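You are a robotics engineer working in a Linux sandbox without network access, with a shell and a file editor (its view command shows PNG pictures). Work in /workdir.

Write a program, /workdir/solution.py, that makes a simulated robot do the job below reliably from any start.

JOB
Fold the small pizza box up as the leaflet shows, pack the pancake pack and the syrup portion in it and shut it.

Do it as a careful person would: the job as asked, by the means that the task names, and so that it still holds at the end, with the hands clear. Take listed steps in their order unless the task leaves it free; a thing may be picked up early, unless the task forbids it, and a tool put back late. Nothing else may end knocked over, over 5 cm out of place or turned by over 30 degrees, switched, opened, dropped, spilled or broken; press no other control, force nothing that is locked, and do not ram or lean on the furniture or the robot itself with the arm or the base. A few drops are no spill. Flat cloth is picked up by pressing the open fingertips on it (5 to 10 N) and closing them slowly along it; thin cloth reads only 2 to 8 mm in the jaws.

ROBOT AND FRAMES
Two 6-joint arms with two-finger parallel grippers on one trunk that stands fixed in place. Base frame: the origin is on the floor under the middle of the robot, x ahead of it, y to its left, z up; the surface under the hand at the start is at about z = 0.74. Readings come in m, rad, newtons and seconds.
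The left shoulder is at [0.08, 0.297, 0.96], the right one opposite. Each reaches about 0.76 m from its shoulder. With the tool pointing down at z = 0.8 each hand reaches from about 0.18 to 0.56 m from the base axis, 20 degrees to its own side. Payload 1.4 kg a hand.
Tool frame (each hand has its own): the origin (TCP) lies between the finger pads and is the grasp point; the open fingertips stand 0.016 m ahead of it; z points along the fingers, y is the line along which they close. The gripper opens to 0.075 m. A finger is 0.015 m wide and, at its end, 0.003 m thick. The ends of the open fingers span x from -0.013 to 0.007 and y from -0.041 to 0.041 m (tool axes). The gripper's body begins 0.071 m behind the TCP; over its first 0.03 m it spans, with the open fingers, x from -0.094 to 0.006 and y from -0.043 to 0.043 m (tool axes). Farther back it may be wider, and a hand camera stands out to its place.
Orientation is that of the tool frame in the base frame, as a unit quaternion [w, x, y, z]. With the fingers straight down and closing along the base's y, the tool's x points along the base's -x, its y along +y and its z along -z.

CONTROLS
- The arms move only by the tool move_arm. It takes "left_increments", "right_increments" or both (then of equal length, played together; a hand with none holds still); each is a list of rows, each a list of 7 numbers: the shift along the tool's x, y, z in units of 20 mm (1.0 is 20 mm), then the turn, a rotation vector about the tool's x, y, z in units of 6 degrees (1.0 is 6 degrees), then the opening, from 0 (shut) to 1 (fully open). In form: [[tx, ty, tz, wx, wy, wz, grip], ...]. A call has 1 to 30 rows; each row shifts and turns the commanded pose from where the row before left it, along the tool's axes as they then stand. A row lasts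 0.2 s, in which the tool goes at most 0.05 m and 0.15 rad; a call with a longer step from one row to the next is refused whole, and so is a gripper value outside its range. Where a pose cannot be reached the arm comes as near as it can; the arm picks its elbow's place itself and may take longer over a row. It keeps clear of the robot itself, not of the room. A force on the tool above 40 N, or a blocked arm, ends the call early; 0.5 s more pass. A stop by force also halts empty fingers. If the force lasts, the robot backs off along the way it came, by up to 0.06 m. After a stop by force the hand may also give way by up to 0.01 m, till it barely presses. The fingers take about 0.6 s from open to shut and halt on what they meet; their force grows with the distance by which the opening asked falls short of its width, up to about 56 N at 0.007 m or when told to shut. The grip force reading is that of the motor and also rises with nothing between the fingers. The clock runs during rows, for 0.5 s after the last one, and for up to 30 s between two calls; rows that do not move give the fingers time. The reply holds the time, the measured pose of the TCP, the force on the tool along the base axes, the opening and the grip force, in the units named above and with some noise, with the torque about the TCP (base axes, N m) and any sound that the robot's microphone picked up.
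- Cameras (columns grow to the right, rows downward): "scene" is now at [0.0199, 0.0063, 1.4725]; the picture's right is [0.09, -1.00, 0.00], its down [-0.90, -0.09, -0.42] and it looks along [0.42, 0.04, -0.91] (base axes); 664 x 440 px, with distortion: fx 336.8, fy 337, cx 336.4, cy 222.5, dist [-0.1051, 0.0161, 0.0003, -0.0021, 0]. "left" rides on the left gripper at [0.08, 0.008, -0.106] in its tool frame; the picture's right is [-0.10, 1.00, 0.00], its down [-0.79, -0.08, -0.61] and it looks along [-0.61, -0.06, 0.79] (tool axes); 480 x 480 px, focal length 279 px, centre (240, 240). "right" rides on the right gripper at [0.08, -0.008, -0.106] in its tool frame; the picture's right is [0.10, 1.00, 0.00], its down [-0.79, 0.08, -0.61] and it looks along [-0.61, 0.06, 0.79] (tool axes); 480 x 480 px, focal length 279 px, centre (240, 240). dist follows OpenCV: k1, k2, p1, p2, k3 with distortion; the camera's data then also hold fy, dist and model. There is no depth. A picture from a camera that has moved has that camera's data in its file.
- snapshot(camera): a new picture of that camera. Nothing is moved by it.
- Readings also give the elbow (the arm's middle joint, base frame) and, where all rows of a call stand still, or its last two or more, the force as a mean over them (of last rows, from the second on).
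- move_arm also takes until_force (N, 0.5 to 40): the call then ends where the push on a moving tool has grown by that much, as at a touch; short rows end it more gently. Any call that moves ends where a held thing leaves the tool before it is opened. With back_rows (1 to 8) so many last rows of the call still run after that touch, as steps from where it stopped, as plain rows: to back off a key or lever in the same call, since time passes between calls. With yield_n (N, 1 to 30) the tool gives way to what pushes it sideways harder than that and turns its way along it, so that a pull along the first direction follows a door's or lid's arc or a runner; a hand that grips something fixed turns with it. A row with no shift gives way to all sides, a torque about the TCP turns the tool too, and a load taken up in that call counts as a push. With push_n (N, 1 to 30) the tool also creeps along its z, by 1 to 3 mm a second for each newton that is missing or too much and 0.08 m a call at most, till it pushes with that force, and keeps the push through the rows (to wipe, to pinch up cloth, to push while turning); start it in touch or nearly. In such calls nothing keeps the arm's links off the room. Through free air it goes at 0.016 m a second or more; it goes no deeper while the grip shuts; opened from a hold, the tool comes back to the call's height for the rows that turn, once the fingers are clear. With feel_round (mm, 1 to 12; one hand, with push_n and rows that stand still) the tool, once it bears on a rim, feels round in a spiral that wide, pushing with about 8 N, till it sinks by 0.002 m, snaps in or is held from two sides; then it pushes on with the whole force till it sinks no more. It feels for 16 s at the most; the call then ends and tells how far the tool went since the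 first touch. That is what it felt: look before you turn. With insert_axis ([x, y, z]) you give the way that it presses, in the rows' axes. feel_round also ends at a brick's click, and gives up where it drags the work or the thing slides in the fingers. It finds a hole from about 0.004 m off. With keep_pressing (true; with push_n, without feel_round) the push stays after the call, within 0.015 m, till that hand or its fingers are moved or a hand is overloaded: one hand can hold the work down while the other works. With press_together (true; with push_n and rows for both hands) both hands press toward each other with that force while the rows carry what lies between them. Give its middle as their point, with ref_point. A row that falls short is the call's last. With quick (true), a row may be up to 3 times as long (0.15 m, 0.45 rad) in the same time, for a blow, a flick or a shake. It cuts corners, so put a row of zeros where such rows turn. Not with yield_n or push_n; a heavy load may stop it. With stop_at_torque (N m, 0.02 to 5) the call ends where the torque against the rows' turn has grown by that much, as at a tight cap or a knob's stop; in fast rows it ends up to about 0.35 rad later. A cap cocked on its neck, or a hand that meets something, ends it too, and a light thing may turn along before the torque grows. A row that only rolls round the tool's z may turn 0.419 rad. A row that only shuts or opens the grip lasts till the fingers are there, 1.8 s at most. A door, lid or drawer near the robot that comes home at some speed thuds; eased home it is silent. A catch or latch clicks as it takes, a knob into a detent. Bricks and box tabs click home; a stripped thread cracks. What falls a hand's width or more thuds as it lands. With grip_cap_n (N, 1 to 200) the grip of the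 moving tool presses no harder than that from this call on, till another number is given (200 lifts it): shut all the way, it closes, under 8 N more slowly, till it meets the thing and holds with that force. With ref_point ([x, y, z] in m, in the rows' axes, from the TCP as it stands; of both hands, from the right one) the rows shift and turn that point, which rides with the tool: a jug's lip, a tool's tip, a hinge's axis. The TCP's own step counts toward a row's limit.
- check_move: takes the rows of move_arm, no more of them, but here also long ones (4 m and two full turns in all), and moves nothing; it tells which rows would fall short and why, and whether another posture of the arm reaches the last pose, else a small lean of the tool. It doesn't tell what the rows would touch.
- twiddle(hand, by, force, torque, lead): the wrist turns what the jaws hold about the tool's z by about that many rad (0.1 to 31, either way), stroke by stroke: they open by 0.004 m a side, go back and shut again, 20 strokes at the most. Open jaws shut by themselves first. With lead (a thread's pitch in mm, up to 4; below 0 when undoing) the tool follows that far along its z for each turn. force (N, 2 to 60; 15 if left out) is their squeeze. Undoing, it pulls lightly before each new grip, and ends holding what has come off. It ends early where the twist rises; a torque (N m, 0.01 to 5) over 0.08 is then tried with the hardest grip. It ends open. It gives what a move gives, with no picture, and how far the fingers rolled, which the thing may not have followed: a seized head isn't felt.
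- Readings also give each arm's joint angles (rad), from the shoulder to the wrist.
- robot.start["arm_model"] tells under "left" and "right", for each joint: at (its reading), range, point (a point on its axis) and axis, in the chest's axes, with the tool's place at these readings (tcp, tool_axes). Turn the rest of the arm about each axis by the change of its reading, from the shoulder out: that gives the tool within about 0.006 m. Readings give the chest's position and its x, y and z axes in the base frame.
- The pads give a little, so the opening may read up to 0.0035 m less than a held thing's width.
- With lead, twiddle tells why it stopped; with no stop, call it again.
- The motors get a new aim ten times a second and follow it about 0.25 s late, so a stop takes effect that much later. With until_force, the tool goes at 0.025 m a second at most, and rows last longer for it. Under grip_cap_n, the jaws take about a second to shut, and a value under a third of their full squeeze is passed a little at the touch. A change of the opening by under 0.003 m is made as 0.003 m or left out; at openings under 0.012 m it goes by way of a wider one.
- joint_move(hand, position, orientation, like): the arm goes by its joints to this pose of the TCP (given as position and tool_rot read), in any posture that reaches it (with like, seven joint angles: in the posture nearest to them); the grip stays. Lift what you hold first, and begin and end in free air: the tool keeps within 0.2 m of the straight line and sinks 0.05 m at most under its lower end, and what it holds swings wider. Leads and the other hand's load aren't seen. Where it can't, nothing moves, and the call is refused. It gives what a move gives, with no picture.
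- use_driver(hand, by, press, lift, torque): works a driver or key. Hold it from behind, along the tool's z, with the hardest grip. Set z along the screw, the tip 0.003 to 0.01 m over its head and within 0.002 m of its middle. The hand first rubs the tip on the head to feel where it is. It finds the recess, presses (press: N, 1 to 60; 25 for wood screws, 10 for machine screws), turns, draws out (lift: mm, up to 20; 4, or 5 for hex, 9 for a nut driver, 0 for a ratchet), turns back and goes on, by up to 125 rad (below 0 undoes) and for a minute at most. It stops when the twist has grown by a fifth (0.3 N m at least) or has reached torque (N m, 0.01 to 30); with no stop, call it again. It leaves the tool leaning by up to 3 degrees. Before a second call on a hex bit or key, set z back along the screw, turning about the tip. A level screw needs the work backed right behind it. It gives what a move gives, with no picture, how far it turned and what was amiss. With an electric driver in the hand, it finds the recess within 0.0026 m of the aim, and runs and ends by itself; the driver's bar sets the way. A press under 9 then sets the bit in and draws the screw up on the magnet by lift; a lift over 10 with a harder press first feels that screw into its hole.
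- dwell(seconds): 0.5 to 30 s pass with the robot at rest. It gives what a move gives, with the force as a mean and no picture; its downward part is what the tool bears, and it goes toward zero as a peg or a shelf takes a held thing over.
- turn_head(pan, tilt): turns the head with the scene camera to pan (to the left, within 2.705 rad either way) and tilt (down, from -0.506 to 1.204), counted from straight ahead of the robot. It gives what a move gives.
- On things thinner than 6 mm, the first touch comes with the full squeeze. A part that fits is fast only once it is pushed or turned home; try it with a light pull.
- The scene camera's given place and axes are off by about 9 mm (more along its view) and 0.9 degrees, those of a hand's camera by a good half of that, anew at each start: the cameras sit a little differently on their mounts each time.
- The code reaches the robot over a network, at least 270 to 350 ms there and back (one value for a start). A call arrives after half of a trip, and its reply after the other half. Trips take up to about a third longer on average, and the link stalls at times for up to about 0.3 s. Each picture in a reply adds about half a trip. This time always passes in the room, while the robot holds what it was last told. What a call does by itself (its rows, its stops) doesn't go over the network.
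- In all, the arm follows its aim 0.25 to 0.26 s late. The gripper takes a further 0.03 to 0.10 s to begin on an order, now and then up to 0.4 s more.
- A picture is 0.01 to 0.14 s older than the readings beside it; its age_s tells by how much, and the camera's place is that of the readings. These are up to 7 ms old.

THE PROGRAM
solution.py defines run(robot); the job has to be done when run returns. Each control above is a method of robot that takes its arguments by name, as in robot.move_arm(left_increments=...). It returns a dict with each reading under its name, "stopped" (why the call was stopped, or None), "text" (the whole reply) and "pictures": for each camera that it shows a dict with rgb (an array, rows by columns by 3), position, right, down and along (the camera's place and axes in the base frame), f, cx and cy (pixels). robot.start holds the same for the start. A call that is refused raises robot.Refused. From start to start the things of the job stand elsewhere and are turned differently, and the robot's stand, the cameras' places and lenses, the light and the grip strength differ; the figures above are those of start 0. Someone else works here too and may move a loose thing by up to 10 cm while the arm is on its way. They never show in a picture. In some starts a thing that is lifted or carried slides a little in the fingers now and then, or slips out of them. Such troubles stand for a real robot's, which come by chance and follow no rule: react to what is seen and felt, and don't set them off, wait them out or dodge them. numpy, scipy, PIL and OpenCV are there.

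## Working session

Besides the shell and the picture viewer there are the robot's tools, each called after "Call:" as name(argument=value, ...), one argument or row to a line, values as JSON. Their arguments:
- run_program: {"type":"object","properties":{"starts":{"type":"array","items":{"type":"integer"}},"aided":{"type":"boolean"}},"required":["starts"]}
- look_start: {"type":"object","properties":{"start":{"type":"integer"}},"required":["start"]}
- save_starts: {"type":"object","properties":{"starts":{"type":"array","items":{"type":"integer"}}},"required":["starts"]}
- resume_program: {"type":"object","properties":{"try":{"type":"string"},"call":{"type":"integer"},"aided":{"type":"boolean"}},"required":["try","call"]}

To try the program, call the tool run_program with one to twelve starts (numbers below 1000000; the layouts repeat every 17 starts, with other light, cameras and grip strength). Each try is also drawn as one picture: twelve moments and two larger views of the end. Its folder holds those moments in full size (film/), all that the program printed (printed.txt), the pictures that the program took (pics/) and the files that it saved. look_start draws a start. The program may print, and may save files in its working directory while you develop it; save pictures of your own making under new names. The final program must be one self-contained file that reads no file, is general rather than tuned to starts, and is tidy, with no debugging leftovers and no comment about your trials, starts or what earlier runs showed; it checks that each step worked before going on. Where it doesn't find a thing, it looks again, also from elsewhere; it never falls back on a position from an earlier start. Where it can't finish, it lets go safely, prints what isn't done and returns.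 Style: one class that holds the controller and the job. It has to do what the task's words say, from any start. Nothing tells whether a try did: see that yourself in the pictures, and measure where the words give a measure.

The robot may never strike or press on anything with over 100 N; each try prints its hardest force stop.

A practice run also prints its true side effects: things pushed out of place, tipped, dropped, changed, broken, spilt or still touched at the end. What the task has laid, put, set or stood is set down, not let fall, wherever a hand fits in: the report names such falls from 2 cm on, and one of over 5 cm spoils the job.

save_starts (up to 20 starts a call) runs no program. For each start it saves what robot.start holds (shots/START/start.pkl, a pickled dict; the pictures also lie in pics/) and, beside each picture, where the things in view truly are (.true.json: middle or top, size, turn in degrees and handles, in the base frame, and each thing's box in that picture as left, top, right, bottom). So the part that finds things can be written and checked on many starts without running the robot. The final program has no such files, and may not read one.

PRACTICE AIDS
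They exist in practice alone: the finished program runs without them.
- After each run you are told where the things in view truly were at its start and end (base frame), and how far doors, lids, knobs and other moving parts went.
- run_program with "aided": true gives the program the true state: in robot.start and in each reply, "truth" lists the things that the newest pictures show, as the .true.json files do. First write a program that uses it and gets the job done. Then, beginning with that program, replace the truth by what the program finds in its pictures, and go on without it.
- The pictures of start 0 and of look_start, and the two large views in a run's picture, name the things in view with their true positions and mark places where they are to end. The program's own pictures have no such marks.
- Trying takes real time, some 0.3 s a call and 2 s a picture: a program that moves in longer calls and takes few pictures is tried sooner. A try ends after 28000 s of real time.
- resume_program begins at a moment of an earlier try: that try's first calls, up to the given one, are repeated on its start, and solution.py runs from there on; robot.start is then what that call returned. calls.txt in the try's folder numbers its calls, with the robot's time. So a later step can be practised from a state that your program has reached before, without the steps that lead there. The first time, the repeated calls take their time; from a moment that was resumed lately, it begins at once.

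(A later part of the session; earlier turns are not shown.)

```bash
cd /workdir; wc -l d2/*.py; cat d2/g_job.py
```

```text
   143 d2/a_geom.py
    79 d2/b_path.py
    13 d2/blk.py
    48 d2/c_card.py
   290 d2/c_vision.py
   280 d2/c_ways.py
   221 d2/d_ctl.py
     3 d2/e1.py
     3 d2/e2.py
     5 d2/e3.py
   224 d2/e_see.py
   149 d2/f_plan.py
   480 d2/g_job.py
    13 d2/lg.py
    11 d2/m.py
    18 d2/ovl.py
    98 d2/y_dev.py
    22 d2/zoff.py
  2100 total

    # ---- The steps of the leaflet

    def holding(self, hand, y, press, away=15):
        """A hold on the card's middle line, the hand leaning toward its own end of the box."""
        lean, headings = (away, (160, 190, 130)) if hand == self.front else (-away, (215, 190, 240))
        return Way(hand, lambda *R: [pin(vec(0, y, 3), turn(X, lean) @ down(*R), press)], [(h, p) for p in (18, 8, 26) for h in headings])

    def ready(self, work, hold=None):
        """Makes room for some work, and sets the other hand's hold or parks that hand."""
        self.place((work, hold))
        self.park(work[0].hand if hold else self.other(work[0].hand))
        if hold:
            self.move(hold.hand, self.approach(hold, self.room_for(work)[1])[0], tag="hold")

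    def take(self, hand, path, cap=200):
        """Ends a path with card between the jaws."""
        self.move(hand, path, cap, "take")
        self.check_grip(hand)

    def check_grip(self, hand):
        if self.width(hand) < 0.8:
            raise Mishap("the card is not in the jaws")

    def slope(self, names):
        return max(0, sum(self.angle[name] for name in names))

    def prising(self, hand, names, out, length, spots):
        return Way(hand, lambda crease, R0: prise(crease, out, length, R0, min(20, self.slope(names)), self.inset), spots)

    def prise_up(self, way, names, enough):
        """Bends a panel that lies flat till it stays high enough for a finger to get under its edge."""
        for k in range(5):
            plant, roll, leave = self.approach(way._replace(options=way.options[2 * k:] + way.options[:2 * k]))
            self.move(way.hand, plant, 16, "plant")
            caught = self.width(way.hand) > 35
            self.move(way.hand, roll + leave if caught else leave[2:], 16, "roll")
            self.see(**{names[0]: self.angle[names[0]] + 12 * caught})
            self.inset = INSET if caught else max(13, self.inset - 3)
            if self.slope(names) > enough:
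                return
        raise Mishap("an edge won't rise")

    def either(self, job):
        """Makes ready for a job of one manoeuvre with whichever hand has more room for it, and gives that manoeuvre."""
        jobs = [job(hand) for hand in (self.back, self.front)]
        self.place(*jobs)
        work, _ = max(jobs, key=lambda job: min(20, self.room_for(*job)[0]))
        self.park(self.other(work[0].hand))
        return work[0]

    def side_job(self, name, hand, stage):
        out = X if name == "RS" else -X

        def fold(crease, R0):
            take, radius = clamp(crease, out, 51, R0, np.clip(self.angle[name], 16, 66), 20)
            return take, swing(crease, out, radius, R0, 70, 138, 80), [step(width=36, rows=3), step(by=60 * Z)]

        end = 1 if hand == self.back else -1
        spots = [(81.5 * out + y * end * Y, down(-90 * end, lean)) for y in (0, 35, -35, 62, -62) for lean in (20, 28, 12)]
        return [self.prising(hand, [name], out, 51, spots) if stage == "lift" else Way(hand, fold, spots)], None

    def fold_side(self):
        room = lambda name: max(self.room_for(*self.side_job(name, hand, "fold"))[0] for hand in HANDS)
        name = max((name for name in ("RS", "LS") if self.angle[name] < 60), key=lambda name: (self.angle[name] > 15, min(12, room(name))))
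        if self.angle[name] < 16:
            self.prise_up(self.either(lambda hand: self.side_job(name, hand, "lift")), [name], 16)
        way = self.either(lambda hand: self.side_job(name, hand, "fold"))
        take, fold, leave = self.approach(way)
        self.take(way.hand, take)
        self.move(way.hand, fold[:len(fold) // 2 + 2], tag="fold")
        self.move(way.hand, fold[len(fold) // 2 + 2:] + leave)
        self.see(**{name: 76})

    def ear(self, name, tops=(135, 125, 105, 85), start=None):
        side, end = 1 if name[0] == "R" else -1, 1 if name[1] == "B" else -1

        def make(top, lean, flip):
            up, inward = hinge(side * X, min(84, self.angle[name[0] + "S"] + 3))
            foot = vec(81.5 * side, 83.2 * end, 1.5) + 24 * up
            return twist(foot, up, end * Y, inward, 38, 25, flip, lean, self.angle[name] if start is None else start, top, 60)

        return Way(self.back if end > 0 else self.front, make, product(tops, (0, 15, -15), (1, -1)))

    def ear_job(self, names):
        hold = self.holding(self.front, -170, 12) if names[0][1] == "B" else self.holding(self.back, 170, 12)
        return [self.ear(name, *more) for name in names for more in (([85], 0), ([130], 42))], hold

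    def fold_ears(self, names):
        _, hold = job = self.ear_job(names)
        self.ready(*job)
        for name in names + names:
            if self.angle[name] < 64:
                way = self.ear(name) if self.angle[name] < 30 else self.ear(name, (135, 125))
                take, fold, leave = self.approach(way)
                self.take(way.hand, take)
                self.move(way.hand, fold, tag="twist")
                self.move(way.hand, leave)
                self.see(**{name: 60})
        self.move(hold.hand, UNPIN)

    def front_ways(self):
        def make(crease, R0):
            take, reach = clamp(crease, -Y, 52, R0, np.clip(self.slope(("IW", "WT")), 17, 55), 30)
            rise = [step(on_front(wall, bend, reach - 3.4), turn(-X, wall + bend - 90) @ R0, M=-100 * X, F=hinge(-Y, wall)[1], rows=1)
                    for wall, bend in between((0, 60), (92, 25))] + [step(M=-100 * X, F=2 * Y, rows=3)]
            return take, rise, [step(on_front(60, 30, reach - 3.4), R0, rows=6), step(width=50, rows=3), step(by=45 * Z)]

        spots = [(vec(0, -141, 0), down(180, pitch)) for pitch in (15, 22, 8)]
        return Way(self.front, make, spots), self.prising(self.front, ("IW", "WT"), -Y, 52, spots), self.holding(self.back, 72, 18, 25)

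    def raise_front(self):
        way, lift, hold = self.front_ways()
        if self.slope(("IW", "WT")) < 16:
            self.ready([lift, way])
            self.prise_up(lift, ("IW", "WT"), 16)
        self.ready([way], hold)
        take, rise, leave = self.approach(way)
        self.take(way.hand, take)
        self.move(way.hand, rise, tag="rise")
        self.move(way.hand, leave)
        self.move(hold.hand, UNPIN)
        self.see(FW=44, IW=20)

    def rolling(self):
        def steady(lean):
            return [side_grip("LS", self.angle["LS"], 50, lean)[0] + [on_side("LS", 90, 50, lean, F=-3 * Z, rows=3), step(F=-9 * Z, rows=2)]]

        def make(lean):
            bend = self.slope(("IW", "WT"))
            return roll_over(self.angle["FW"], bend, self.angle["RS"]) if bend < 65 else roll_again(self.angle["FW"], lean)

        return [Way(self.front, make, product((5, 15)))], Way(self.back, steady, product((25, 18, 32)))

    def seating(self, y=-83):
        return Way(self.back, lambda heading, x: [pin(vec(x, y, 55), down(heading, 8, 27), 8), [step(F=-22 * Z)]], product((245, 232, 220), (-55, -40)))

    def seat_tabs(self):
        """The back hand presses on the pinched wall's top while the jaws drag the tabs over their slots, and ease to let them sink."""
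        clicks, y = self.clicks, -83
        for _ in range(4):
            touch, press = self.approach(self.seating(y))
            self.move(self.back, touch, tag="seat")
            if self.tip(self.back)[2] > 45:
                self.move(self.back, press + [step(F=-26 * Z)], tag="seat")
                for cap in (14, 25, 40):
                    if self.clicks == clicks:
                        self.move(self.front, [step(width=15, rows=3), step(width=0, rows=6)], cap, tag="nip")
                    if self.clicks == clicks:
                        self.move(self.front, [step(width=15, rows=4)], cap, tag="ease")
                y += 3
            else:
                y -= 4
            self.move(self.back, UNPIN)
            if self.clicks > clicks:
                return True
            self.move(self.front, [step(width=0, rows=5)], TRAY_GRIP)
        return False

    def lock_front(self):
        if self.angle["FW"] < 32:
            self.raise_front()
        if self.angle["FW"] < 32:
            raise Mishap("the front wall stays down")
        (way,), hold = job = self.rolling()
        self.ready(*job)
        self.check_grip(hold.hand)
        self.angle.update(LS=90, LF=85)
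        push, over, pinch = self.approach(way)
        self.move(way.hand, push, tag="push")
        self.move(way.hand, over[:-2], tag="over")
        self.move(way.hand, over[-2:], tag="over")
        self.take(way.hand, pinch)
        self.move(hold.hand, [step(rows=2), step(width=30, rows=3), step(by=60 * Z)])
        self.tray = pinch[0]
        self.angle.update(LOCKED, WT=68, IW=112)
        self.see()
        self.place(([self.seating()], None))
        clicked = self.seat_tabs()
        self.free_tray()
        self.angle.update(LOCKED if clicked else FRONT_SHAPES[2])
        self.see(FW=self.angle["FW"])
        self.locked = self.angle["FW"] > 80
        if self.locked:
            self.angle.update(LOCKED)

    def grip_tray(self):
        """The front hand holds the tray from now on."""
        if not self.tray:
            path, = self.approach(Way(self.front, lambda pitch: [tray_grip(pitch)], product((15, 25, 5))))
            self.take(self.front, path, TRAY_GRIP)
            self.tray = dict(path[0], **path[1], width=0)

    def free_tray(self):
        if self.tray:
            self.tray = None
            self.move(self.front, [step(width=40, rows=3), step(by=60 * Z)])

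    def back_ways(self):
        def make(crease, R0):
            take, reach = clamp(crease, Y, 42.3, R0, np.clip(self.angle["FL"], 19, 55), 32)
            return take, *lift_lid(R0, reach + 8)

        spots = [(vec(0, 300.7, 0), down(180, pitch)) for pitch in (20, 28, 12)]
        return Way(self.back, make, spots), self.prising(self.back, ["FL"], Y, 42.3, spots), Way(self.front, tuck, product((32, 26, 38)))

    def lift_back(self):
        """One hand lifts the lid by its flap while the other keeps the back ears in and the tray down."""
        way, lift, ears = self.back_ways()
        if self.angle["FL"] < 18:
            self.ready([lift, way])
            self.prise_up(lift, ["FL"], 18)
        self.place(([way], ears))
        self.park(self.front)
        take, rise, _ = self.approach(way)
        self.take(way.hand, take)
        self.angle.update(FL=54)
        self.move(ears.hand, self.approach(ears, self.rows(way.hand, rise))[0], tag="tuck")
        reach = np.linalg.norm((self.tip(way.hand) - vec(0, 300.7, 1.5))[1:])
        rise, leave = lift_lid(turn(X, 32) @ take[0]["R"], np.clip(reach, 15, 40))
        self.move(way.hand, rise[:len(rise) * 2 // 3], tag="first")
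        self.move(way.hand, rise[len(rise) * 2 // 3:], tag="first")
        self.move(way.hand, leave)
        self.move(ears.hand, UNTUCK)
        self.angle.update(RB=82, LB=82)
        self.see(BW=26, LID=5, FL=10)

    def shoving(self):
        return Way(self.back, lambda pitch: shove(pitch, self.angle["BW"], self.angle["LID"], 55 * (self.angle["RW"] < 30)), product((20, 28, 12)))

    def ridge_hold(self):
        return Way(self.front, lambda pitch: [pin(vec(0, -84, 56), turn(X, 35) @ down(180, pitch), 14)], product((10, 20, 0)))

    def raise_back(self):
        """Pushes from behind till the back wall stands and the lid leans over the tray."""
        if self.slope(("BW", "LID")) < 16 and self.angle["RW"] < 30:
            self.lift_back()
        if self.slope(("BW", "LID")) < 12:
            raise Mishap("the lid stays down")
        way, hold = self.shoving(), self.ridge_hold()
        self.place(([way], hold))
        self.free_tray()
        self.move(hold.hand, self.approach(hold, self.room_for([way])[1])[0], tag="hold")
        push, bend, ease = self.approach(way)
        self.move(self.back, push, tag="shove")
        self.move(self.back, bend[:2], tag="bend") if bend else 0
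        self.move(self.back, bend[2:], tag="bend") if bend else 0
        self.move(self.back, ease)
        self.move(hold.hand, UNPIN)
        self.see(BW=38, LID=18)

    def wing(self, name):
        def make(end, lean, flip):
            out, (p, up, inward) = X if name == "RW" else -X, on_lid(self.angle["BW"], self.angle["LID"], 118)
            return twist(p + 77.2 * out, up, out, inward, 26, 30, flip, lean, self.angle[name], end, 130)

        return Way(self.back, make, product((138, 128), (30, 22) if name == "RW" else (20, 10, 30, 0), (1, -1)))

    def flap(self):
        return Way(self.back, lambda end, pitch: bend_flap(self.angle["BW"], self.angle["LID"], self.angle["FL"], pitch, end), product((115, 105), (35, 45, 25)))

    def fold_flap(self, name, way, rest):
        self.grip_tray()
        self.place(([way], None))
        take, fold, leave = self.approach(way)
        self.take(way.hand, take)
        self.move(way.hand, fold, tag="fold")
        self.move(way.hand, leave)
        self.see(**{name: rest})

    def berth(self, name):
        """A place in the box for a thing, clear of what is in there already."""
        room = lambda p: min([32] + [self.off_thing(other, self.box[0] + self.box[1] @ p) for other in self.packed])
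        return max([BERTHS[name][0]] + [vec(x, y, 0) for x in (40, -40) for y in (-32, 42)], key=room)

    def fetching(self, name, hand):
        size, goal = SIZES[name], self.berth(name)

        def make(pitch, swing, facing):
            origin, axes = self.things[name]
            along = axes[:, 0] @ self.box[1]
            return fetch((origin - self.box[0]) @ self.box[1] + 6 * Z, np.degrees(np.arctan2(along[1], along[0])) + swing, goal + 9 * Z, facing, pitch, size[1])

        return Way(hand, make, product((0, 10, -10, 20, -20), range(0, 360, 180 if size[0] > size[1] else 45), BERTHS[name][1]))

    def putting(self, name):
        way = self.fetching(name, "left" if self.things[name][0][1] > 0 else "right")
        return Way(way.hand, lambda *option: way.make(*option)[2:], [option for option in way.options if option[1] == 0], 0)

    def pack(self, name):
        self.find(name, self.see())
        if name in self.packed:
            return
        self.place(([self.putting(other) for other in self.things] + list(self.closing_ways()), None))
        self.free_tray()
        self.wanted = name
        way = max((self.fetching(name, hand) for hand in HANDS), key=lambda way: self.choose(way)[0] + 5 * (way.hand == self.putting(name).hand))
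        hand, cramped = way.hand, lambda option: -min(12, self.clearance(hand, self.rows(hand, way.make(*option)[0][:2])).min())
        self.park(self.other(hand))
        take, lift, put, leave = self.approach(way._replace(options=sorted(way.options, key=cramped)))
        back = self.rows(hand, [dict(take[0], width=0)] + take[1:3])
        self.move(hand, take, SOFT_GRIP, "take")
        try:
            self.carry(hand, lift)
            self.travel(hand, put[0], cap=SOFT_GRIP)
            self.see()
            self.carry(hand, put)
        except Mishap:
            if self.laden(hand):
                self.play({hand: self.route(hand, self.aim[hand], back[0]) + back}, SOFT_GRIP)
            raise
        self.move(hand, leave, SOFT_GRIP, "leave")
        self.wanted = None
        del self.things[name]
        self.find(name, self.see())

    def carry(self, hand, path):
        if not self.laden(hand):
            raise Mishap(f"the {self.wanted} is not in the jaws")
        self.move(hand, path, SOFT_GRIP, "carry")

    def closing_ways(self):
        return (Way(self.back, lambda lean: far_cradle(self.angle["BW"], self.angle["LID"], lean), product((5, 15, -5)), 1),
                Way(self.front, near_cradle, product((50, 40, 60)), 0),
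                Way(self.front, lambda pitch: shut(max(50, self.angle["LID"]), pitch), product((15, 25, 5)), 0),
                Way(self.back, backstop, product((36, 30)), 0))

    def together(self, back, front, tag):
        self.move(self.back, back, tag=tag, **{self.front: front})
        if max(np.linalg.norm(self.pose(hand)[0] - self.aim[hand][0]) for hand in HANDS) > 18:
            raise Mishap("the lid has caught")

    def lower_lid(self):
        if self.slope(("BW", "LID")) < 24 or self.angle["BW"] < self.angle["LID"] - 12:
            self.raise_back()
        far, near, *_ = work = self.closing_ways()
        hold = self.ridge_hold()
        self.place((list(work), hold))
        self.free_tray()
        self.park(self.back)
        self.move(hold.hand, self.approach(hold, self.room_for([far])[1])[0], tag="hold")
        rise, *mine = self.approach(far)
        self.move(self.back, rise, tag="rise")
        self.angle.update(BW=90, LID=33, RB=90, LB=90)
        self.move(self.front, [step(F=-6 * Z), step(rows=2), step(by=vec(0, -25, 25), speed=10)])
        reach, *others = self.approach(near)
        if self.angle["BW"] < 70:
            raise Mishap("the back wall won't stand")
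        self.move(self.front, reach, tag="near")
        for back, front in zip(mine, others):
            self.together(back, front, "wings")
        self.see(BW=87, LID=60, RW=86, LW=86)

    def check_wings(self):
        if not self.wings_in():
            raise Mishap("a wing is outside")

    def wings_in(self):
        return self.angle["BW"] > 76 and self.angle["LID"] > 44 and min(self.angle["RW"], self.angle["LW"]) > 77

    def shut_lid(self):
        *_, way, stop = self.closing_ways()
        reach, *mine = self.approach(stop)
        self.check_wings()
        self.move(self.back, reach, tag="stop")
        reach, *others = self.approach(way)
        self.check_wings()
        self.move(self.front, reach, tag="lip")
        for back, front in zip(mine, others):
            self.together(back, front, "shut")
        self.see(LID=85, FL=90)

    def flap_in(self):
        return self.angle["LID"] > 79 and self.angle["FL"] > 72

    def lift_again(self, end):
        """Opens a lid that has stuck with a wing or the flap outside."""
        way = Way(self.front, lambda pitch: reopen(self.angle["BW"], self.angle["LID"], self.angle["FL"], end, pitch), product((15, 30, 0)))
        self.ready([way])
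        self.move(self.front, self.approach(way)[0], tag="reopen")
        self.see(LID=end, **{name: self.angle[name] for name in ("BW", "RW", "LW", "FL")})

    def close(self):
        """Steers the wings and the flap in, and presses on the lid's edge till the fingertips meet the front wall beside it."""
        if not self.wings_in():
            if self.angle["BW"] > 70 and self.angle["LID"] > 42:
                self.lift_again(20)
            self.lower_lid()
        elif not self.flap_in() and self.angle["LID"] > 71:
            self.lift_again(60)
        self.check_wings()
        if not self.flap_in():
            self.shut_lid()
        if not self.flap_in():
            raise Mishap("the flap is outside")
        self.park(self.back)
        way = Way(self.front, lambda pitch: [pin(vec(0, -78, 56), down(-90, pitch), 22)], product((0, -8, 8)))
        self.move(self.front, self.approach(way)[0], tag="press")
        self.move(self.front, UNPIN)
        self.park(self.front)
        self.see(LID=89)

    # ---- The whole job

    def let_go(self):
        """Opens the jaws and takes the hands away. One of them may have to wait for the other."""
        self.tray = self.wanted = None
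        for hand in HANDS:
            if self.clearance(hand, [self.aim[hand]])[0] < 40:
                self.play({hand: sample(self.aim[hand], [step(rows=2), step(width=max(40, self.width(hand) + 8), rows=3), step(by=50 * Z, speed=15)], ROOM)})
        for hand in HANDS * 3:
            with contextlib.suppress(Mishap):
                self.park(hand)

    def take_stock(self):
        """Looks at all that may have moved, from more sides while the picture isn't clear."""
        for hand, way in [(None, None), *product(HANDS, VIEWPOINTS[:2])]:
            with contextlib.suppress(Mishap):
                if not hand or self.visit(hand, [self.box[0] + self.box[1] @ vec(0, y, 40) for y in (30, -40, 100)], way):
                    self.see(0.62 if hand else 0.75, **{name: self.angle[name] for name in self.bent()})
                    return
        raise Unfinished("the box is not to be seen")

    def attempt(self, what, done, act, *arguments):
        """Does a step till it is seen to be done."""
        self.note("==", what, self.ncall)
        for _ in range(5):
            if done():
                return
            try:
                act(*arguments)
            except Mishap as mishap:
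                print(f"{what}: {mishap}")
                self.note("MISHAP", mishap)
                self.let_go()
                if self.calibrated:
                    self.take_stock()
        if not done():
            raise Unfinished(what + " failed again and again")

    def prepare(self):
        """Finds all things, and calibrates the arms on the blank, provided that it has lain still meanwhile."""
        views = [self.survey()]
        origin = self.box[0]
        for name in SIZES:
            self.find(name, views)
        views += self.tour("left") + self.tour("right")
        self.survey()
        if np.linalg.norm(self.box[0] - origin) < 5:
            self.calibrate(views)
            self.calibrated = True
            self.see()

    def steps(self):
        past = lambda limit, *names: lambda: min(self.angle[name] for name in names) > limit
        return [("finding the things", lambda: self.calibrated, self.prepare),
                ("folding the first side up", lambda: past(60, "RS")() or past(60, "LS")(), self.fold_side),
                ("folding the second side up", past(60, "RS", "LS"), self.fold_side),
                ("folding the front ears in", past(62, "RF", "LF"), self.fold_ears, ["RF", "LF"]),
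                ("folding the back ears in", past(62, "RB", "LB"), self.fold_ears, ["RB", "LB"]),
                ("locking the front wall", lambda: self.locked, self.lock_front),
                ("raising the back wall", lambda: self.slope(("BW", "LID")) > 42 and self.angle["BW"] > 22, self.raise_back),
                ("folding the first wing", past(55, "RW"), lambda: self.fold_flap("RW", self.wing("RW"), 72)),
                ("folding the second wing", past(55, "LW"), lambda: self.fold_flap("LW", self.wing("LW"), 72)),
                ("folding the flap", past(45, "FL"), lambda: self.fold_flap("FL", self.flap(), 60)),
                *[("packing the " + name, lambda name=name: name in self.packed, self.pack, name) for name in SIZES],
                ("shutting the lid", lambda: self.wings_in() and self.flap_in() and self.angle["LID"] > 86, self.close)]

    def run(self):
        steps = self.steps()
        try:
            self.let_go()
            while steps:
                self.attempt(*steps[0])
                del steps[0]
            print("The box is folded, packed and shut.")
        except (Unfinished, self.robot.Refused) as trouble:
            print(f"Stopped: {trouble}. Not done: {', '.join(what for what, *_ in steps)}.")
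        finally:
            self.let_go()
```

```bash
cd /workdir; cat d2/a_geom.py d2/b_path.py d2/c_card.py d2/f_plan.py
```

```text
"""Folds a small pizza box, packs it and shuts it. Lengths are in mm, angles in degrees unless named rad."""
import collections
import contextlib
import itertools
import re

import cv2
import numpy as np
from scipy.optimize import least_squares
from scipy.sparse import coo_matrix
from scipy.sparse.csgraph import dijkstra
from scipy.spatial import cKDTree
from scipy.spatial.transform import Rotation

X, Y, Z = np.eye(3)
TABLE = 740.0


def vec(*v):
    return np.array(v, float)


def unit(v):
    return v / (np.linalg.norm(v, axis=-1, keepdims=True) + 1e-12)


def expm(rad):
    return Rotation.from_rotvec(np.reshape(rad, (-1, 3))).as_matrix().reshape(*np.shape(rad), 3)


def logm(R):
    return Rotation.from_matrix(R).as_rotvec()


def turn(axis, deg):
    return expm(np.multiply.outer(np.radians(deg), axis))


def wrap(deg):
    return (deg + 180) % 360 - 180


def down(heading, pitch=0, roll=0):
    """Tool axes with the fingers down, leaning by pitch toward heading and by roll to its left."""
    return turn(Z, heading) @ turn(Y, -pitch) @ turn(X, roll) @ np.diag([-1.0, 1, -1])


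def apply(R, v):
    return (R @ v[..., None])[..., 0]


# ---- The arms. Joint angles are counted from: upper arm upright, forearm and tool straight ahead.
FOOT = {"left": vec(60, 300, 960), "right": vec(60, -300, 960)}
SHOULDER, UPPER, FORE, WRIST = vec(20, 0, 0), vec(0, 0, 264), vec(245, 0, 60), vec(74, 0, 0)
HAND = vec(44, 0, 182.3)  # from the wrist to between the fingertips, in tool axes
TIP = vec(0, 0, 16)  # from the TCP to the same place
TOOL_AHEAD = np.array([[0.0, 0, 1], [0, 1, 0], [-1, 0, 0]])
LIMITS = np.radians([[-145, -88, -88, -88, -88, -118], [145, 118, 85, 88, 88, 118]])
STIFFNESS = vec(80, 80, 80, 10, 10, 10) * 1000  # N mm per rad
# Spheres round the arm: link (upper arm, forearm, wrist, hand from the fingertips), centre, radius.
# The first ones are the hand as the robot sees it when it keeps clear of itself, the last ones the hand as it is.
HULL = np.array([
    (3, -51, 0, -143, 33), (3, -25, 0, -88, 51), (3, -81, 55, -86, 9), (3, -81, -55, -86, 9), (3, 76, 0, -140, 20),
    (3, -11, 27, -37, 19), (3, -11, -27, -37, 19),
    (0, 0, 0, 60, 48), (0, 0, 0, 160, 48), (0, 4, 0, 278, 61), (1, 32, 0, 54, 45), (1, 101, 0, 53, 48), (1, 182, 0, 67, 57),
    (1, 242, 0, 60, 50), (2, 34, 0, 10, 40), (2, 62, 0, 56, 46), (2, 55, 0, 8, 46),
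    (3, -46, 0, -150, 35), (3, -48, 0, -112, 32), (3, -90, 30, -104, 18), (3, -90, -30, -104, 18),
    (3, -45, 32, -102, 15), (3, -45, -32, -102, 15), (3, -5, 32, -100, 13), (3, -5, -32, -100, 13),
    (3, 88, 0, -131, 25), (3, 40, 0, -142, 12), (3, -20, 0, -68, 20)], float)
GUARDED, SOLID = slice(0, 17), slice(7, None)
FINGERS = np.array([(0, 1, -6, 7), (-6, 4, -28, 11), (-14, 8, -52, 16), (-42, 16, -84, 12)], float)  # from the jaw's face
RADII = np.r_[HULL[:, 4], FINGERS[:, 3], FINGERS[:, 3]]


def forward(hand, q):
    """Places and axes of the four links, and the joints' points and axes, for joint angles q (rad)."""
    about = lambda axis, i: expm(q[..., i, None] * axis)
    trunk = about(Z, 0)
    upper = trunk @ about(Y, 1)
    fore = upper @ about(Y, 2)
    wrist = fore @ about(Y, 3)
    tool = wrist @ about(Z, 4) @ about(X, 5) @ TOOL_AHEAD
    p1 = FOOT[hand] + trunk @ SHOULDER
    p2 = p1 + upper @ UPPER
    p3 = p2 + fore @ FORE
    p4 = p3 + wrist @ WRIST
    links = [(p1, upper), (p2, fore), (p3, wrist), (p4 + tool @ HAND, tool)]
    points = np.stack([FOOT[hand] + 0 * p1, p1, p2, p3, p4, p4], -2)
    axes = np.stack([trunk[..., 2]] + [trunk[..., 1]] * 3 + [wrist[..., 2], tool[..., 2]], -2)
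    return links, points, axes


def inverse(hand, p, R):
    """Joint angles (rad) for a fingertip pose, and how many mm the stretched arm has to spare."""
    w = p - R @ HAND - FOOT[hand]
    q1 = np.arctan2(w[..., 1], w[..., 0])
    M = expm(-q1[..., None] * Z) @ R @ TOOL_AHEAD.T
    pitch = np.arctan2(-M[..., 2, 0], M[..., 0, 0])
    r = np.hypot(w[..., 0], w[..., 1]) - SHOULDER[0] - WRIST[0] * np.cos(pitch)
    z = w[..., 2] + WRIST[0] * np.sin(pitch)
    a, b, d = UPPER[2], np.linalg.norm(FORE), np.hypot(r, z)
    q2 = np.arctan2(r, z) - np.arccos(np.clip((a * a + d * d - b * b) / (2 * a * d), -1, 1))
    q3 = np.arccos(np.clip((d * d - a * a - b * b) / (2 * a * b), -1, 1)) - np.arctan2(FORE[0], FORE[2])
    q5, q6 = np.arcsin(np.clip(M[..., 1, 0], -1, 1)), np.arctan2(-M[..., 1, 2], M[..., 1, 1])
    return np.stack([q1, q2, q3, pitch - q2 - q3, q5, q6], -1), a + b - d


def wound_up(hand, q, wrench):
    """The joint angles to command so that the soft arm, held at q, bears on the work with this force and moment."""
    (*_, (tip, _)), points, axes = forward(hand, q)
    return q + (apply(np.cross(axes, tip[..., None, :] - points), wrench[..., :3]) + apply(axes, wrench[..., 3:])) / STIFFNESS


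def hull(hand, p, R, width):
    """The centres of the spheres round the arm and its fingers."""
    links = forward(hand, inverse(hand, p, R)[0])[0][:3] + [(p, R)]
    balls = [links[int(s[0])][0] + links[int(s[0])][1] @ s[1:4] for s in HULL]
    balls += [p + R @ (s[:3] * (1, side, 1)) + R[..., 1] * side * np.asarray(width)[..., None] / 2 for side in (1, -1) for s in FINGERS]
    return np.stack(balls, -2)


# An arm's flaws are the shifts of its foot, its joints' readings (rad) and its fingertips. Besides, it leans and sags.
USUAL_FLAWS = {hand: np.r_[2, -2 * side, -0.8, np.radians([0, -0.5, 0.55, 0, 0, 0]), 0, 0, 0] for hand, side in (("left", 1), ("right", -1))}
LEAN, SAG = turn(Y, -0.88), np.radians([0, 0.25, 0.05, 0.53, 0.64, 1.72]) / 1000


def sag(hand, q):
    (*_, (p, R)), points, axes = forward(hand, q)
    return SAG * (np.cross((p + R @ vec(-30, 0, -110))[..., None, :] - points, -9.81 * Z) * axes).sum(-1)


def true_pose(hand, flaws, p, R):
    """Where the fingertips truly are when they are read at this pose."""
    q = inverse(hand, p, R)[0]
    p, R = forward(hand, q + flaws[3:9] + sag(hand, q))[0][3]
    return FOOT[hand] + flaws[:3] + (p + R @ flaws[9:] - FOOT[hand]) @ LEAN.T, LEAN @ R


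def motor_angles(hand, flaws, p, R):
    """The joint readings at which the fingertips truly have this pose, and the reach to spare."""
    R = LEAN.T @ R
    q, spare = inverse(hand, FOOT[hand] + (p - FOOT[hand] - flaws[:3]) @ LEAN - R @ flaws[9:], R)
    return q - flaws[3:9] - sag(hand, q), spare

def step(p=None, R=None, **more):
    """A waypoint: the point `at` of the tool goes to p (or by `by`), bearing on the work with F and M."""
    return {k: v for k, v in dict(more, p=p, R=R).items() if v is not None}


def mirroring(axes):
    return vec(1, np.sign(np.linalg.det(axes)), 1)


def sample(start, steps, frame):
    """Rows (fingertip place, axes, wrench, opening) in the room for waypoints in a frame, which may be a mirrored one."""
    origin, axes = frame
    p, R, wrench, width = start
    rows, mirror = [], mirroring(axes)
    for s in steps:
        at = mirror * s.get("at", 0)
        R1 = axes @ s["R"] * mirror if "R" in s else R
        a = p + R @ at
        b = origin + axes @ s["p"] if "p" in s else a + axes @ s.get("by", 0 * X)
        force = axes @ s.get("F", 0 * X)
        wrench1 = np.r_[force, np.cross(R1 @ at, force) + mirror[1] * axes @ s.get("M", 0 * X)]
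        width, spin = s.get("width", width), logm(R.T @ R1)
        n = s.get("rows") or int(np.ceil(max(1, np.linalg.norm(b - a) / s.get("speed", 40), np.linalg.norm(spin) / 0.12,
                                             np.linalg.norm(force - wrench[:3]) / 4)))
        share = np.arange(1, n + 1)[:, None] / n
        for u, Q in zip(share, R @ expm(share * spin)):
            rows.append((a + (b - a) * u - Q @ at, Q, wrench + (wrench1 - wrench) * u, width))
        p, R, wrench, width = rows[-1]
    return rows


def columns(rows, n, which=range(4)):
    """Rows as arrays, the last one repeated till there are n."""
    return [np.array([row[i] for row in rows + rows[-1:] * (n - len(rows))]) for i in which]


def extremes(rows, n=9):
    """The few rows that differ most from each other."""
    marks = np.array([np.r_[p, 200 * R[:, 2], 100 * R[:, 1], 5 * wrench[:3]] for p, R, wrench, _ in rows])
    chosen, gaps = [], np.linalg.norm(marks - marks.mean(0), axis=1)
    for _ in range(min(n, len(rows))):
        chosen.append(gaps.argmax())
        gaps = np.linalg.norm(marks[:, None] - marks[chosen], axis=2).min(1)
    return [rows[i] for i in chosen]


def hinge(out, angle):
    """Direction along a panel that has risen by angle from pointing `out`, and its upper face's normal."""
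    c, s = np.cos(np.radians(angle)), np.sin(np.radians(angle))
    return out * c + Z * s, Z * c - out * s


ROOM = (0 * X, np.eye(3))
TABLE_TOP = (vec(420, 0, TABLE), np.eye(3))
HANDS = ("left", "right")
OPEN = 75.0
TRAY_GRIP, SOFT_GRIP = 20, 5  # newtons
# The sides from which a hand's camera is aimed at things: swing, pitch and roll.
VIEWPOINTS = (0, 10, 0), (60, 10, 0), (35, 28, -25), (0, 10, -35), (-60, 10, 0), (-35, 28, 25), (0, 10, 35), (0, -15, 0), (0, 35, 0)
INSET = 19  # how far inside a crease a finger pins the card


# A manoeuvre: the hand that does it, a function that gives the parts of its path, that function's choices of arguments,
# and how many of the parts are done while the other hand holds the box (None for all).
Way = collections.namedtuple("Way", "hand make options held", defaults=[None])


def product(*choices):
    return list(itertools.product(*choices))


class Mishap(Exception):
    """A step went wrong and may be tried again."""


class Unfinished(Exception):
    """The job cannot go on."""


# ---- The blank. Its frame has x toward the right side, y toward the lid and z up from the table.
def mirrored(points):
    return [(-x, y) for x, y in reversed(points)]


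def symmetric(points):
    return points + mirrored(points)


SIDE = [(81.5, -83.2), (132.1, -83.2), (132.1, 83.2), (81.5, 83.2)]
BACK_EAR = [(84.5, 83.2), (130.2, 83.2), (130.2, 123), (120, 142), (84.5, 142)]
FRONT_EAR = [(x, -y) for x, y in reversed(BACK_EAR)]
WING = [(77.2, 144), (88, 147.5), (98, 155), (109, 170), (119.5, 192), (119.5, 277), (77.2, 293)]
# For each panel: the one it hangs on, a point of its crease, the way it points when flat, and its outline.
PANELS = {
    "floor": (None, None, None, symmetric([(81.5, -86.5), (81.5, 86.5)])),
    "RS": ("floor", (81.5, 0), X, SIDE), "LS": ("floor", (-81.5, 0), -X, mirrored(SIDE)),
    "RF": ("RS", (0, -83.2), -Y, FRONT_EAR), "LF": ("LS", (0, -83.2), -Y, mirrored(FRONT_EAR)),
    "RB": ("RS", (0, 83.2), Y, BACK_EAR), "LB": ("LS", (0, 83.2), Y, mirrored(BACK_EAR)),
    "FW": ("floor", (0, -86.5), -Y, symmetric([(82.5, -137.5), (82.5, -86.5)])),
    "WT": ("FW", (0, -137.5), -Y, symmetric([(78.5, -144.4), (78.5, -137.5)])),
    "IW": ("WT", (0, -144.4), -Y, symmetric([(27, -192.4), (28, -195.4), (60, -195.4), (61.5, -192.4), (75.5, -192.4), (78.5, -144.4)])),
    "BW": ("floor", (0, 86.5), Y, symmetric([(81.5, 86.5), (81.5, 137.6)])),
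    "LID": ("BW", (0, 137.6), Y, symmetric([(77.2, 137.6), (77.2, 300.7)])),
    "RW": ("LID", (77.2, 0), X, WING), "LW": ("LID", (-77.2, 0), -X, mirrored(WING)),
    "FL": ("LID", (0, 300.7), Y, symmetric([(71, 300.7), (60, 343)]))}


def placements(angle, box):
    """Where each panel's flat coordinates go, as a shift and a rotation, for these crease angles."""
    placed = {"floor": box}
    for name, (parent, point, out, _) in PANELS.items():
        if parent:
            (t, R), p, Q = placed[parent], vec(*point, 1.5), turn(np.cross(out, Z), angle[name])
            placed[name] = t + R @ (p - Q @ p), R @ Q
    return placed


def scatter(outline, gap=14):
    """Points all over a convex outline."""
    corners = np.c_[outline, np.full(len(outline), 1.5)]
    rim = np.concatenate([np.linspace(a, b, 2 + int(np.linalg.norm(b - a) / gap))[:-1] for a, b in zip(corners, np.roll(corners, -1, 0))])
    grid = np.mgrid[-140:140:2 * gap, -200:350:2 * gap, 1.5:2].reshape(3, -1).T
    return np.r_[rim, [p for p in grid if cv2.pointPolygonTest(np.float32(outline), p[:2], False) > 0] or rim[:1]]


CARD = {name: scatter(panel[3]) for name, panel in PANELS.items()}

    # ---- Choosing how to do a thing, and where on the table

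    def choose(self, way, busy=None, enough=20):
        """The room, the option and the rows of the first option with enough room, else of the one with most.

        `busy` holds the rows that the other hand goes through meanwhile; the hand itself then counts as at its path's end.
        """
        best = -np.inf, None, None
        for option in way.options:
            rows = self.rows(way.hand, sum(way.make(*option), []))
            room = min(self.room({way.hand: columns(rows, 0)}).values())
            if busy and room > best[0]:
                mine = rows[-1:] if len(busy) > 1 else rows
                room = min(room, self.room({way.hand: columns(mine, 0), self.other(way.hand): columns(busy, 0)})["arms"] + 8)
            if room > best[0]:
                best = room, option, rows
            if room >= enough:
                break
        return best

    def other(self, hand):
        return self.front if hand == self.back else self.back

    def room_for(self, work, hold=None):
        """The room for some manoeuvres of one hand and for the other hand's hold, and the rows of the former."""
        rooms, options, _ = zip(*map(self.choose, work))
        rows = sum((self.rows(way.hand, sum(way.make(*option)[:way.held], [])) for way, option in zip(work, options) if way.held != 0), [])
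        return min(*rooms, self.choose(hold, rows)[0] if hold else 99), rows

    def approach(self, way, busy=None, cap=200):
        """Brings the hand to the start of a manoeuvre and gives its parts, made from a fresh look at things."""
        for _ in range(4):
            room, option, rows = self.choose(way, busy or [self.aim[self.other(way.hand)]])
            self.note("choose", round(room)) if room < 8 else 0
            if room < -12:
                raise Mishap("there is no room")
            far = np.linalg.norm(rows[0][0] - self.aim[way.hand][0]) > 30
            self.travel(way.hand, way.make(*option)[0][0], cap=cap)
            if far:
                self.see()
            parts = way.make(*option)
            rows = self.rows(way.hand, sum(parts, []))
            if np.linalg.norm(rows[0][0] - self.aim[way.hand][0]) < 12 and self.margin({way.hand: rows}) > -20:
                return parts
        raise Mishap("things keep moving")

    def room_at(self, way, origins, axes, enough=30):
        """Roughly, the room for a manoeuvre with the box at each of many places."""
        best, mirror = np.full(len(origins), -99.0), mirroring(self.box[1])
        for option in way.options:
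            left = best < enough
            if left.any():
                p, R, wrench, width = columns(extremes(self.rows(way.hand, sum(way.make(*option), []), ROOM)), 0)
                turned = lambda v: v @ axes[left].swapaxes(1, 2)
                p, wrench = origins[left, None] + turned(p), np.concatenate([turned(wrench[:, :3]), mirror[1] * turned(wrench[:, 3:])], -1)
                room = self.room({way.hand: (p, axes[left, None] @ R * mirror, wrench, np.broadcast_to(width, p.shape[:-1]))})
                best[left] = np.maximum(best[left], np.min(list(room.values()), 0))
        return best

    def card_room(self, origins, axes):
        """How far the card keeps from the leaflet, the things and the robot, and its floor from the table's edge."""
        card = np.concatenate([t + CARD[name] @ Q.T for name, (t, Q) in placements(self.angle, ROOM).items()])
        card = origins[:, None] + card @ axes.swapaxes(1, 2)
        room = [self.off_leaflet(card), card[..., 0] - np.where(card[..., 2] > 830, 180, 105), (card[:, :len(CARD["floor"])] - self.edge[0]) @ self.edge[1] + 10]
        return np.min([part.min(1) for part in room + [self.off_thing(name, card) for name in self.things]], 0)

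    def drags(self):
        """The holds with which the box can be slid: on the tray's front, on a raised side, or else on the flat card."""
        if self.tray:
            return [Way(self.front, lambda _: [[self.tray], []], [(None,)])]
        names = [name for name in ("RS", "LS") if self.angle[name] > 55] or [name for name in ("RS", "LS") if self.angle[name] > 15]
        drags = [Way(hand, lambda name, *how: side_grip(name, self.angle[name], *how), [(name, y * end, lean * end)])
                 for name in names for hand, end in ((self.back, 1), (self.front, -1)) for y, lean in ((10, 15), (40, 28))]
        pins = [Way(hand, lambda *how: [pin(*how, 6, 60), UNPIN], [(vec(x, 30 * end, 3), down(-90 * end + swing, 15))])
                for hand, end in ((self.back, 1), (self.front, -1)) for x in (0, -45) for swing in (-40 * end, 0)]
        return [drag for drag in drags if self.choose(drag)[0] > 0] or [drag for drag in pins if self.choose(drag)[0] > 0]

    def better_place(self, jobs, enough):
        """A drag, and the places and turns through which it takes the box to more room; None if there is none.

        Each job is some work and a hold, and room for any one of them will do.
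        """
        (origin, axes), here = self.box, max(self.room_for(*job)[0] for job in jobs)
        drags = here < enough and self.drags()
        if not drags:
            return None
        turns = 0 if isinstance(drags[0].options[0][0], np.ndarray) else 10
        grid = np.array(product(range(-13, 14), range(-12, 13), range(-turns, turns + 1)))
        origins, frames = origin + grid * (20, 25, 0), turn(Z, 8 * grid[:, 2]) @ axes
        near = (np.abs(origins * mirroring(axes) - (410, 70, TABLE)) < (135, 160, 1)).all(1) & (frames[:, 0, 0] < -0.68) | (np.abs(grid) < 2).all(1)
        grid, origins, frames = grid[near], origins[near], frames[near]
        card, start = self.card_room(origins, frames), np.abs(grid).sum(1).argmin()
        a, b = cKDTree(grid).query_pairs(1.8, output_type="ndarray").T
        costs, before = [], []
        for drag in drags:
            p, R, wrench, width = self.rows(drag.hand, drag.make(*drag.options[0])[0], ROOM)[-1]
            reach = self.room_at(Way(drag.hand, lambda: [[step(p, R, width=width)]], [()]), origins, frames)
            toll = 0.45 + np.maximum(12 - card, 0) / 3 + np.maximum(12 - reach, 0) / 3
            graph = coo_matrix((np.linalg.norm(grid[a] - grid[b], axis=1) * (toll[a] + toll[b]) / 2, (a, b)), (len(grid),) * 2)
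            for found, part in zip((costs, before), dijkstra(graph, False, start, True)):
                found.append(part)
        cost, best = np.min(costs, 0), (here + 2, None)
        for work, hold in jobs:
            room = np.minimum(card + 5, 30)
            for way in work + [hold] * bool(hold):
                left = room - cost > max(best[0], -40)
                room[~left] = -np.inf
                room[left] = np.minimum(room[left], self.room_at(way, origins[left], frames[left]))
            for _ in range(24):
                i = (room - cost).argmax()
                if min(room[i], 20) - cost[i] > best[0]:
                    self.box = origins[i], frames[i]
                    best = max(best, (min(room[i], self.room_for(work, hold)[0], 20) - cost[i], i), key=lambda pair: pair[0])
                    room[np.abs(grid - grid[i]).max(1) < 2] = -np.inf
        self.box, route = (origin, axes), [best[1]]
        if best[1] is None:
            return None
        self.note("place", round(here), "->", round(best[0] + cost[best[1]]), "cost", round(cost[best[1]]), grid[best[1]])
        which = np.argmin(costs, 0)[best[1]]
        while route[-1] != start:
            route.append(before[which][route[-1]])
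        return drags[which], origins[route[::-1]], 8 * grid[route[::-1], 2]

    def place(self, *jobs):
        """Slides the box over the table till there is room for one of these jobs."""
        for enough in (12, 4, 0, -5):
            found = self.better_place(jobs, enough)
            if not found:
                return
            drag, origins, spins = found
            hand, release = drag.hand, []
            self.park(self.other(hand))
            if not self.tray:
                grip, release = self.approach(drag)
                self.move(hand, grip, tag="drag")
            (origin, axes), (p, R, wrench, width) = self.box, self.aim[hand]
            if np.linalg.norm(origin - origins[0]) < 15 and self.width(hand) > 0.8:
                stops = np.c_[origins, spins]
                stops = np.concatenate([np.linspace(a, b, 4)[1:] for a, b in zip(stops, stops[1:])] + [stops[-1:]] * 2)
                force = min(-3, wrench[2]) * (Z - 0.45 * unit(origins[-1] - origins[-2]))
                rows = [(goal + Q @ (p - origin), Q @ R, np.r_[force, 0 * Z], width) for goal, Q in zip(stops[:, :3], turn(Z, stops[:, 3]))]
                self.box = origins[-1], turn(Z, spins[-1]) @ axes
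                if not self.play({hand: rows}, TRAY_GRIP if self.tray else 200, "slide"):
                    raise Mishap("the box is stuck")
            if release:
                self.move(hand, release)
            name = drag.options[0][0]
            self.see(**{name: max(35, self.angle[name])} if isinstance(name, str) else {})
```

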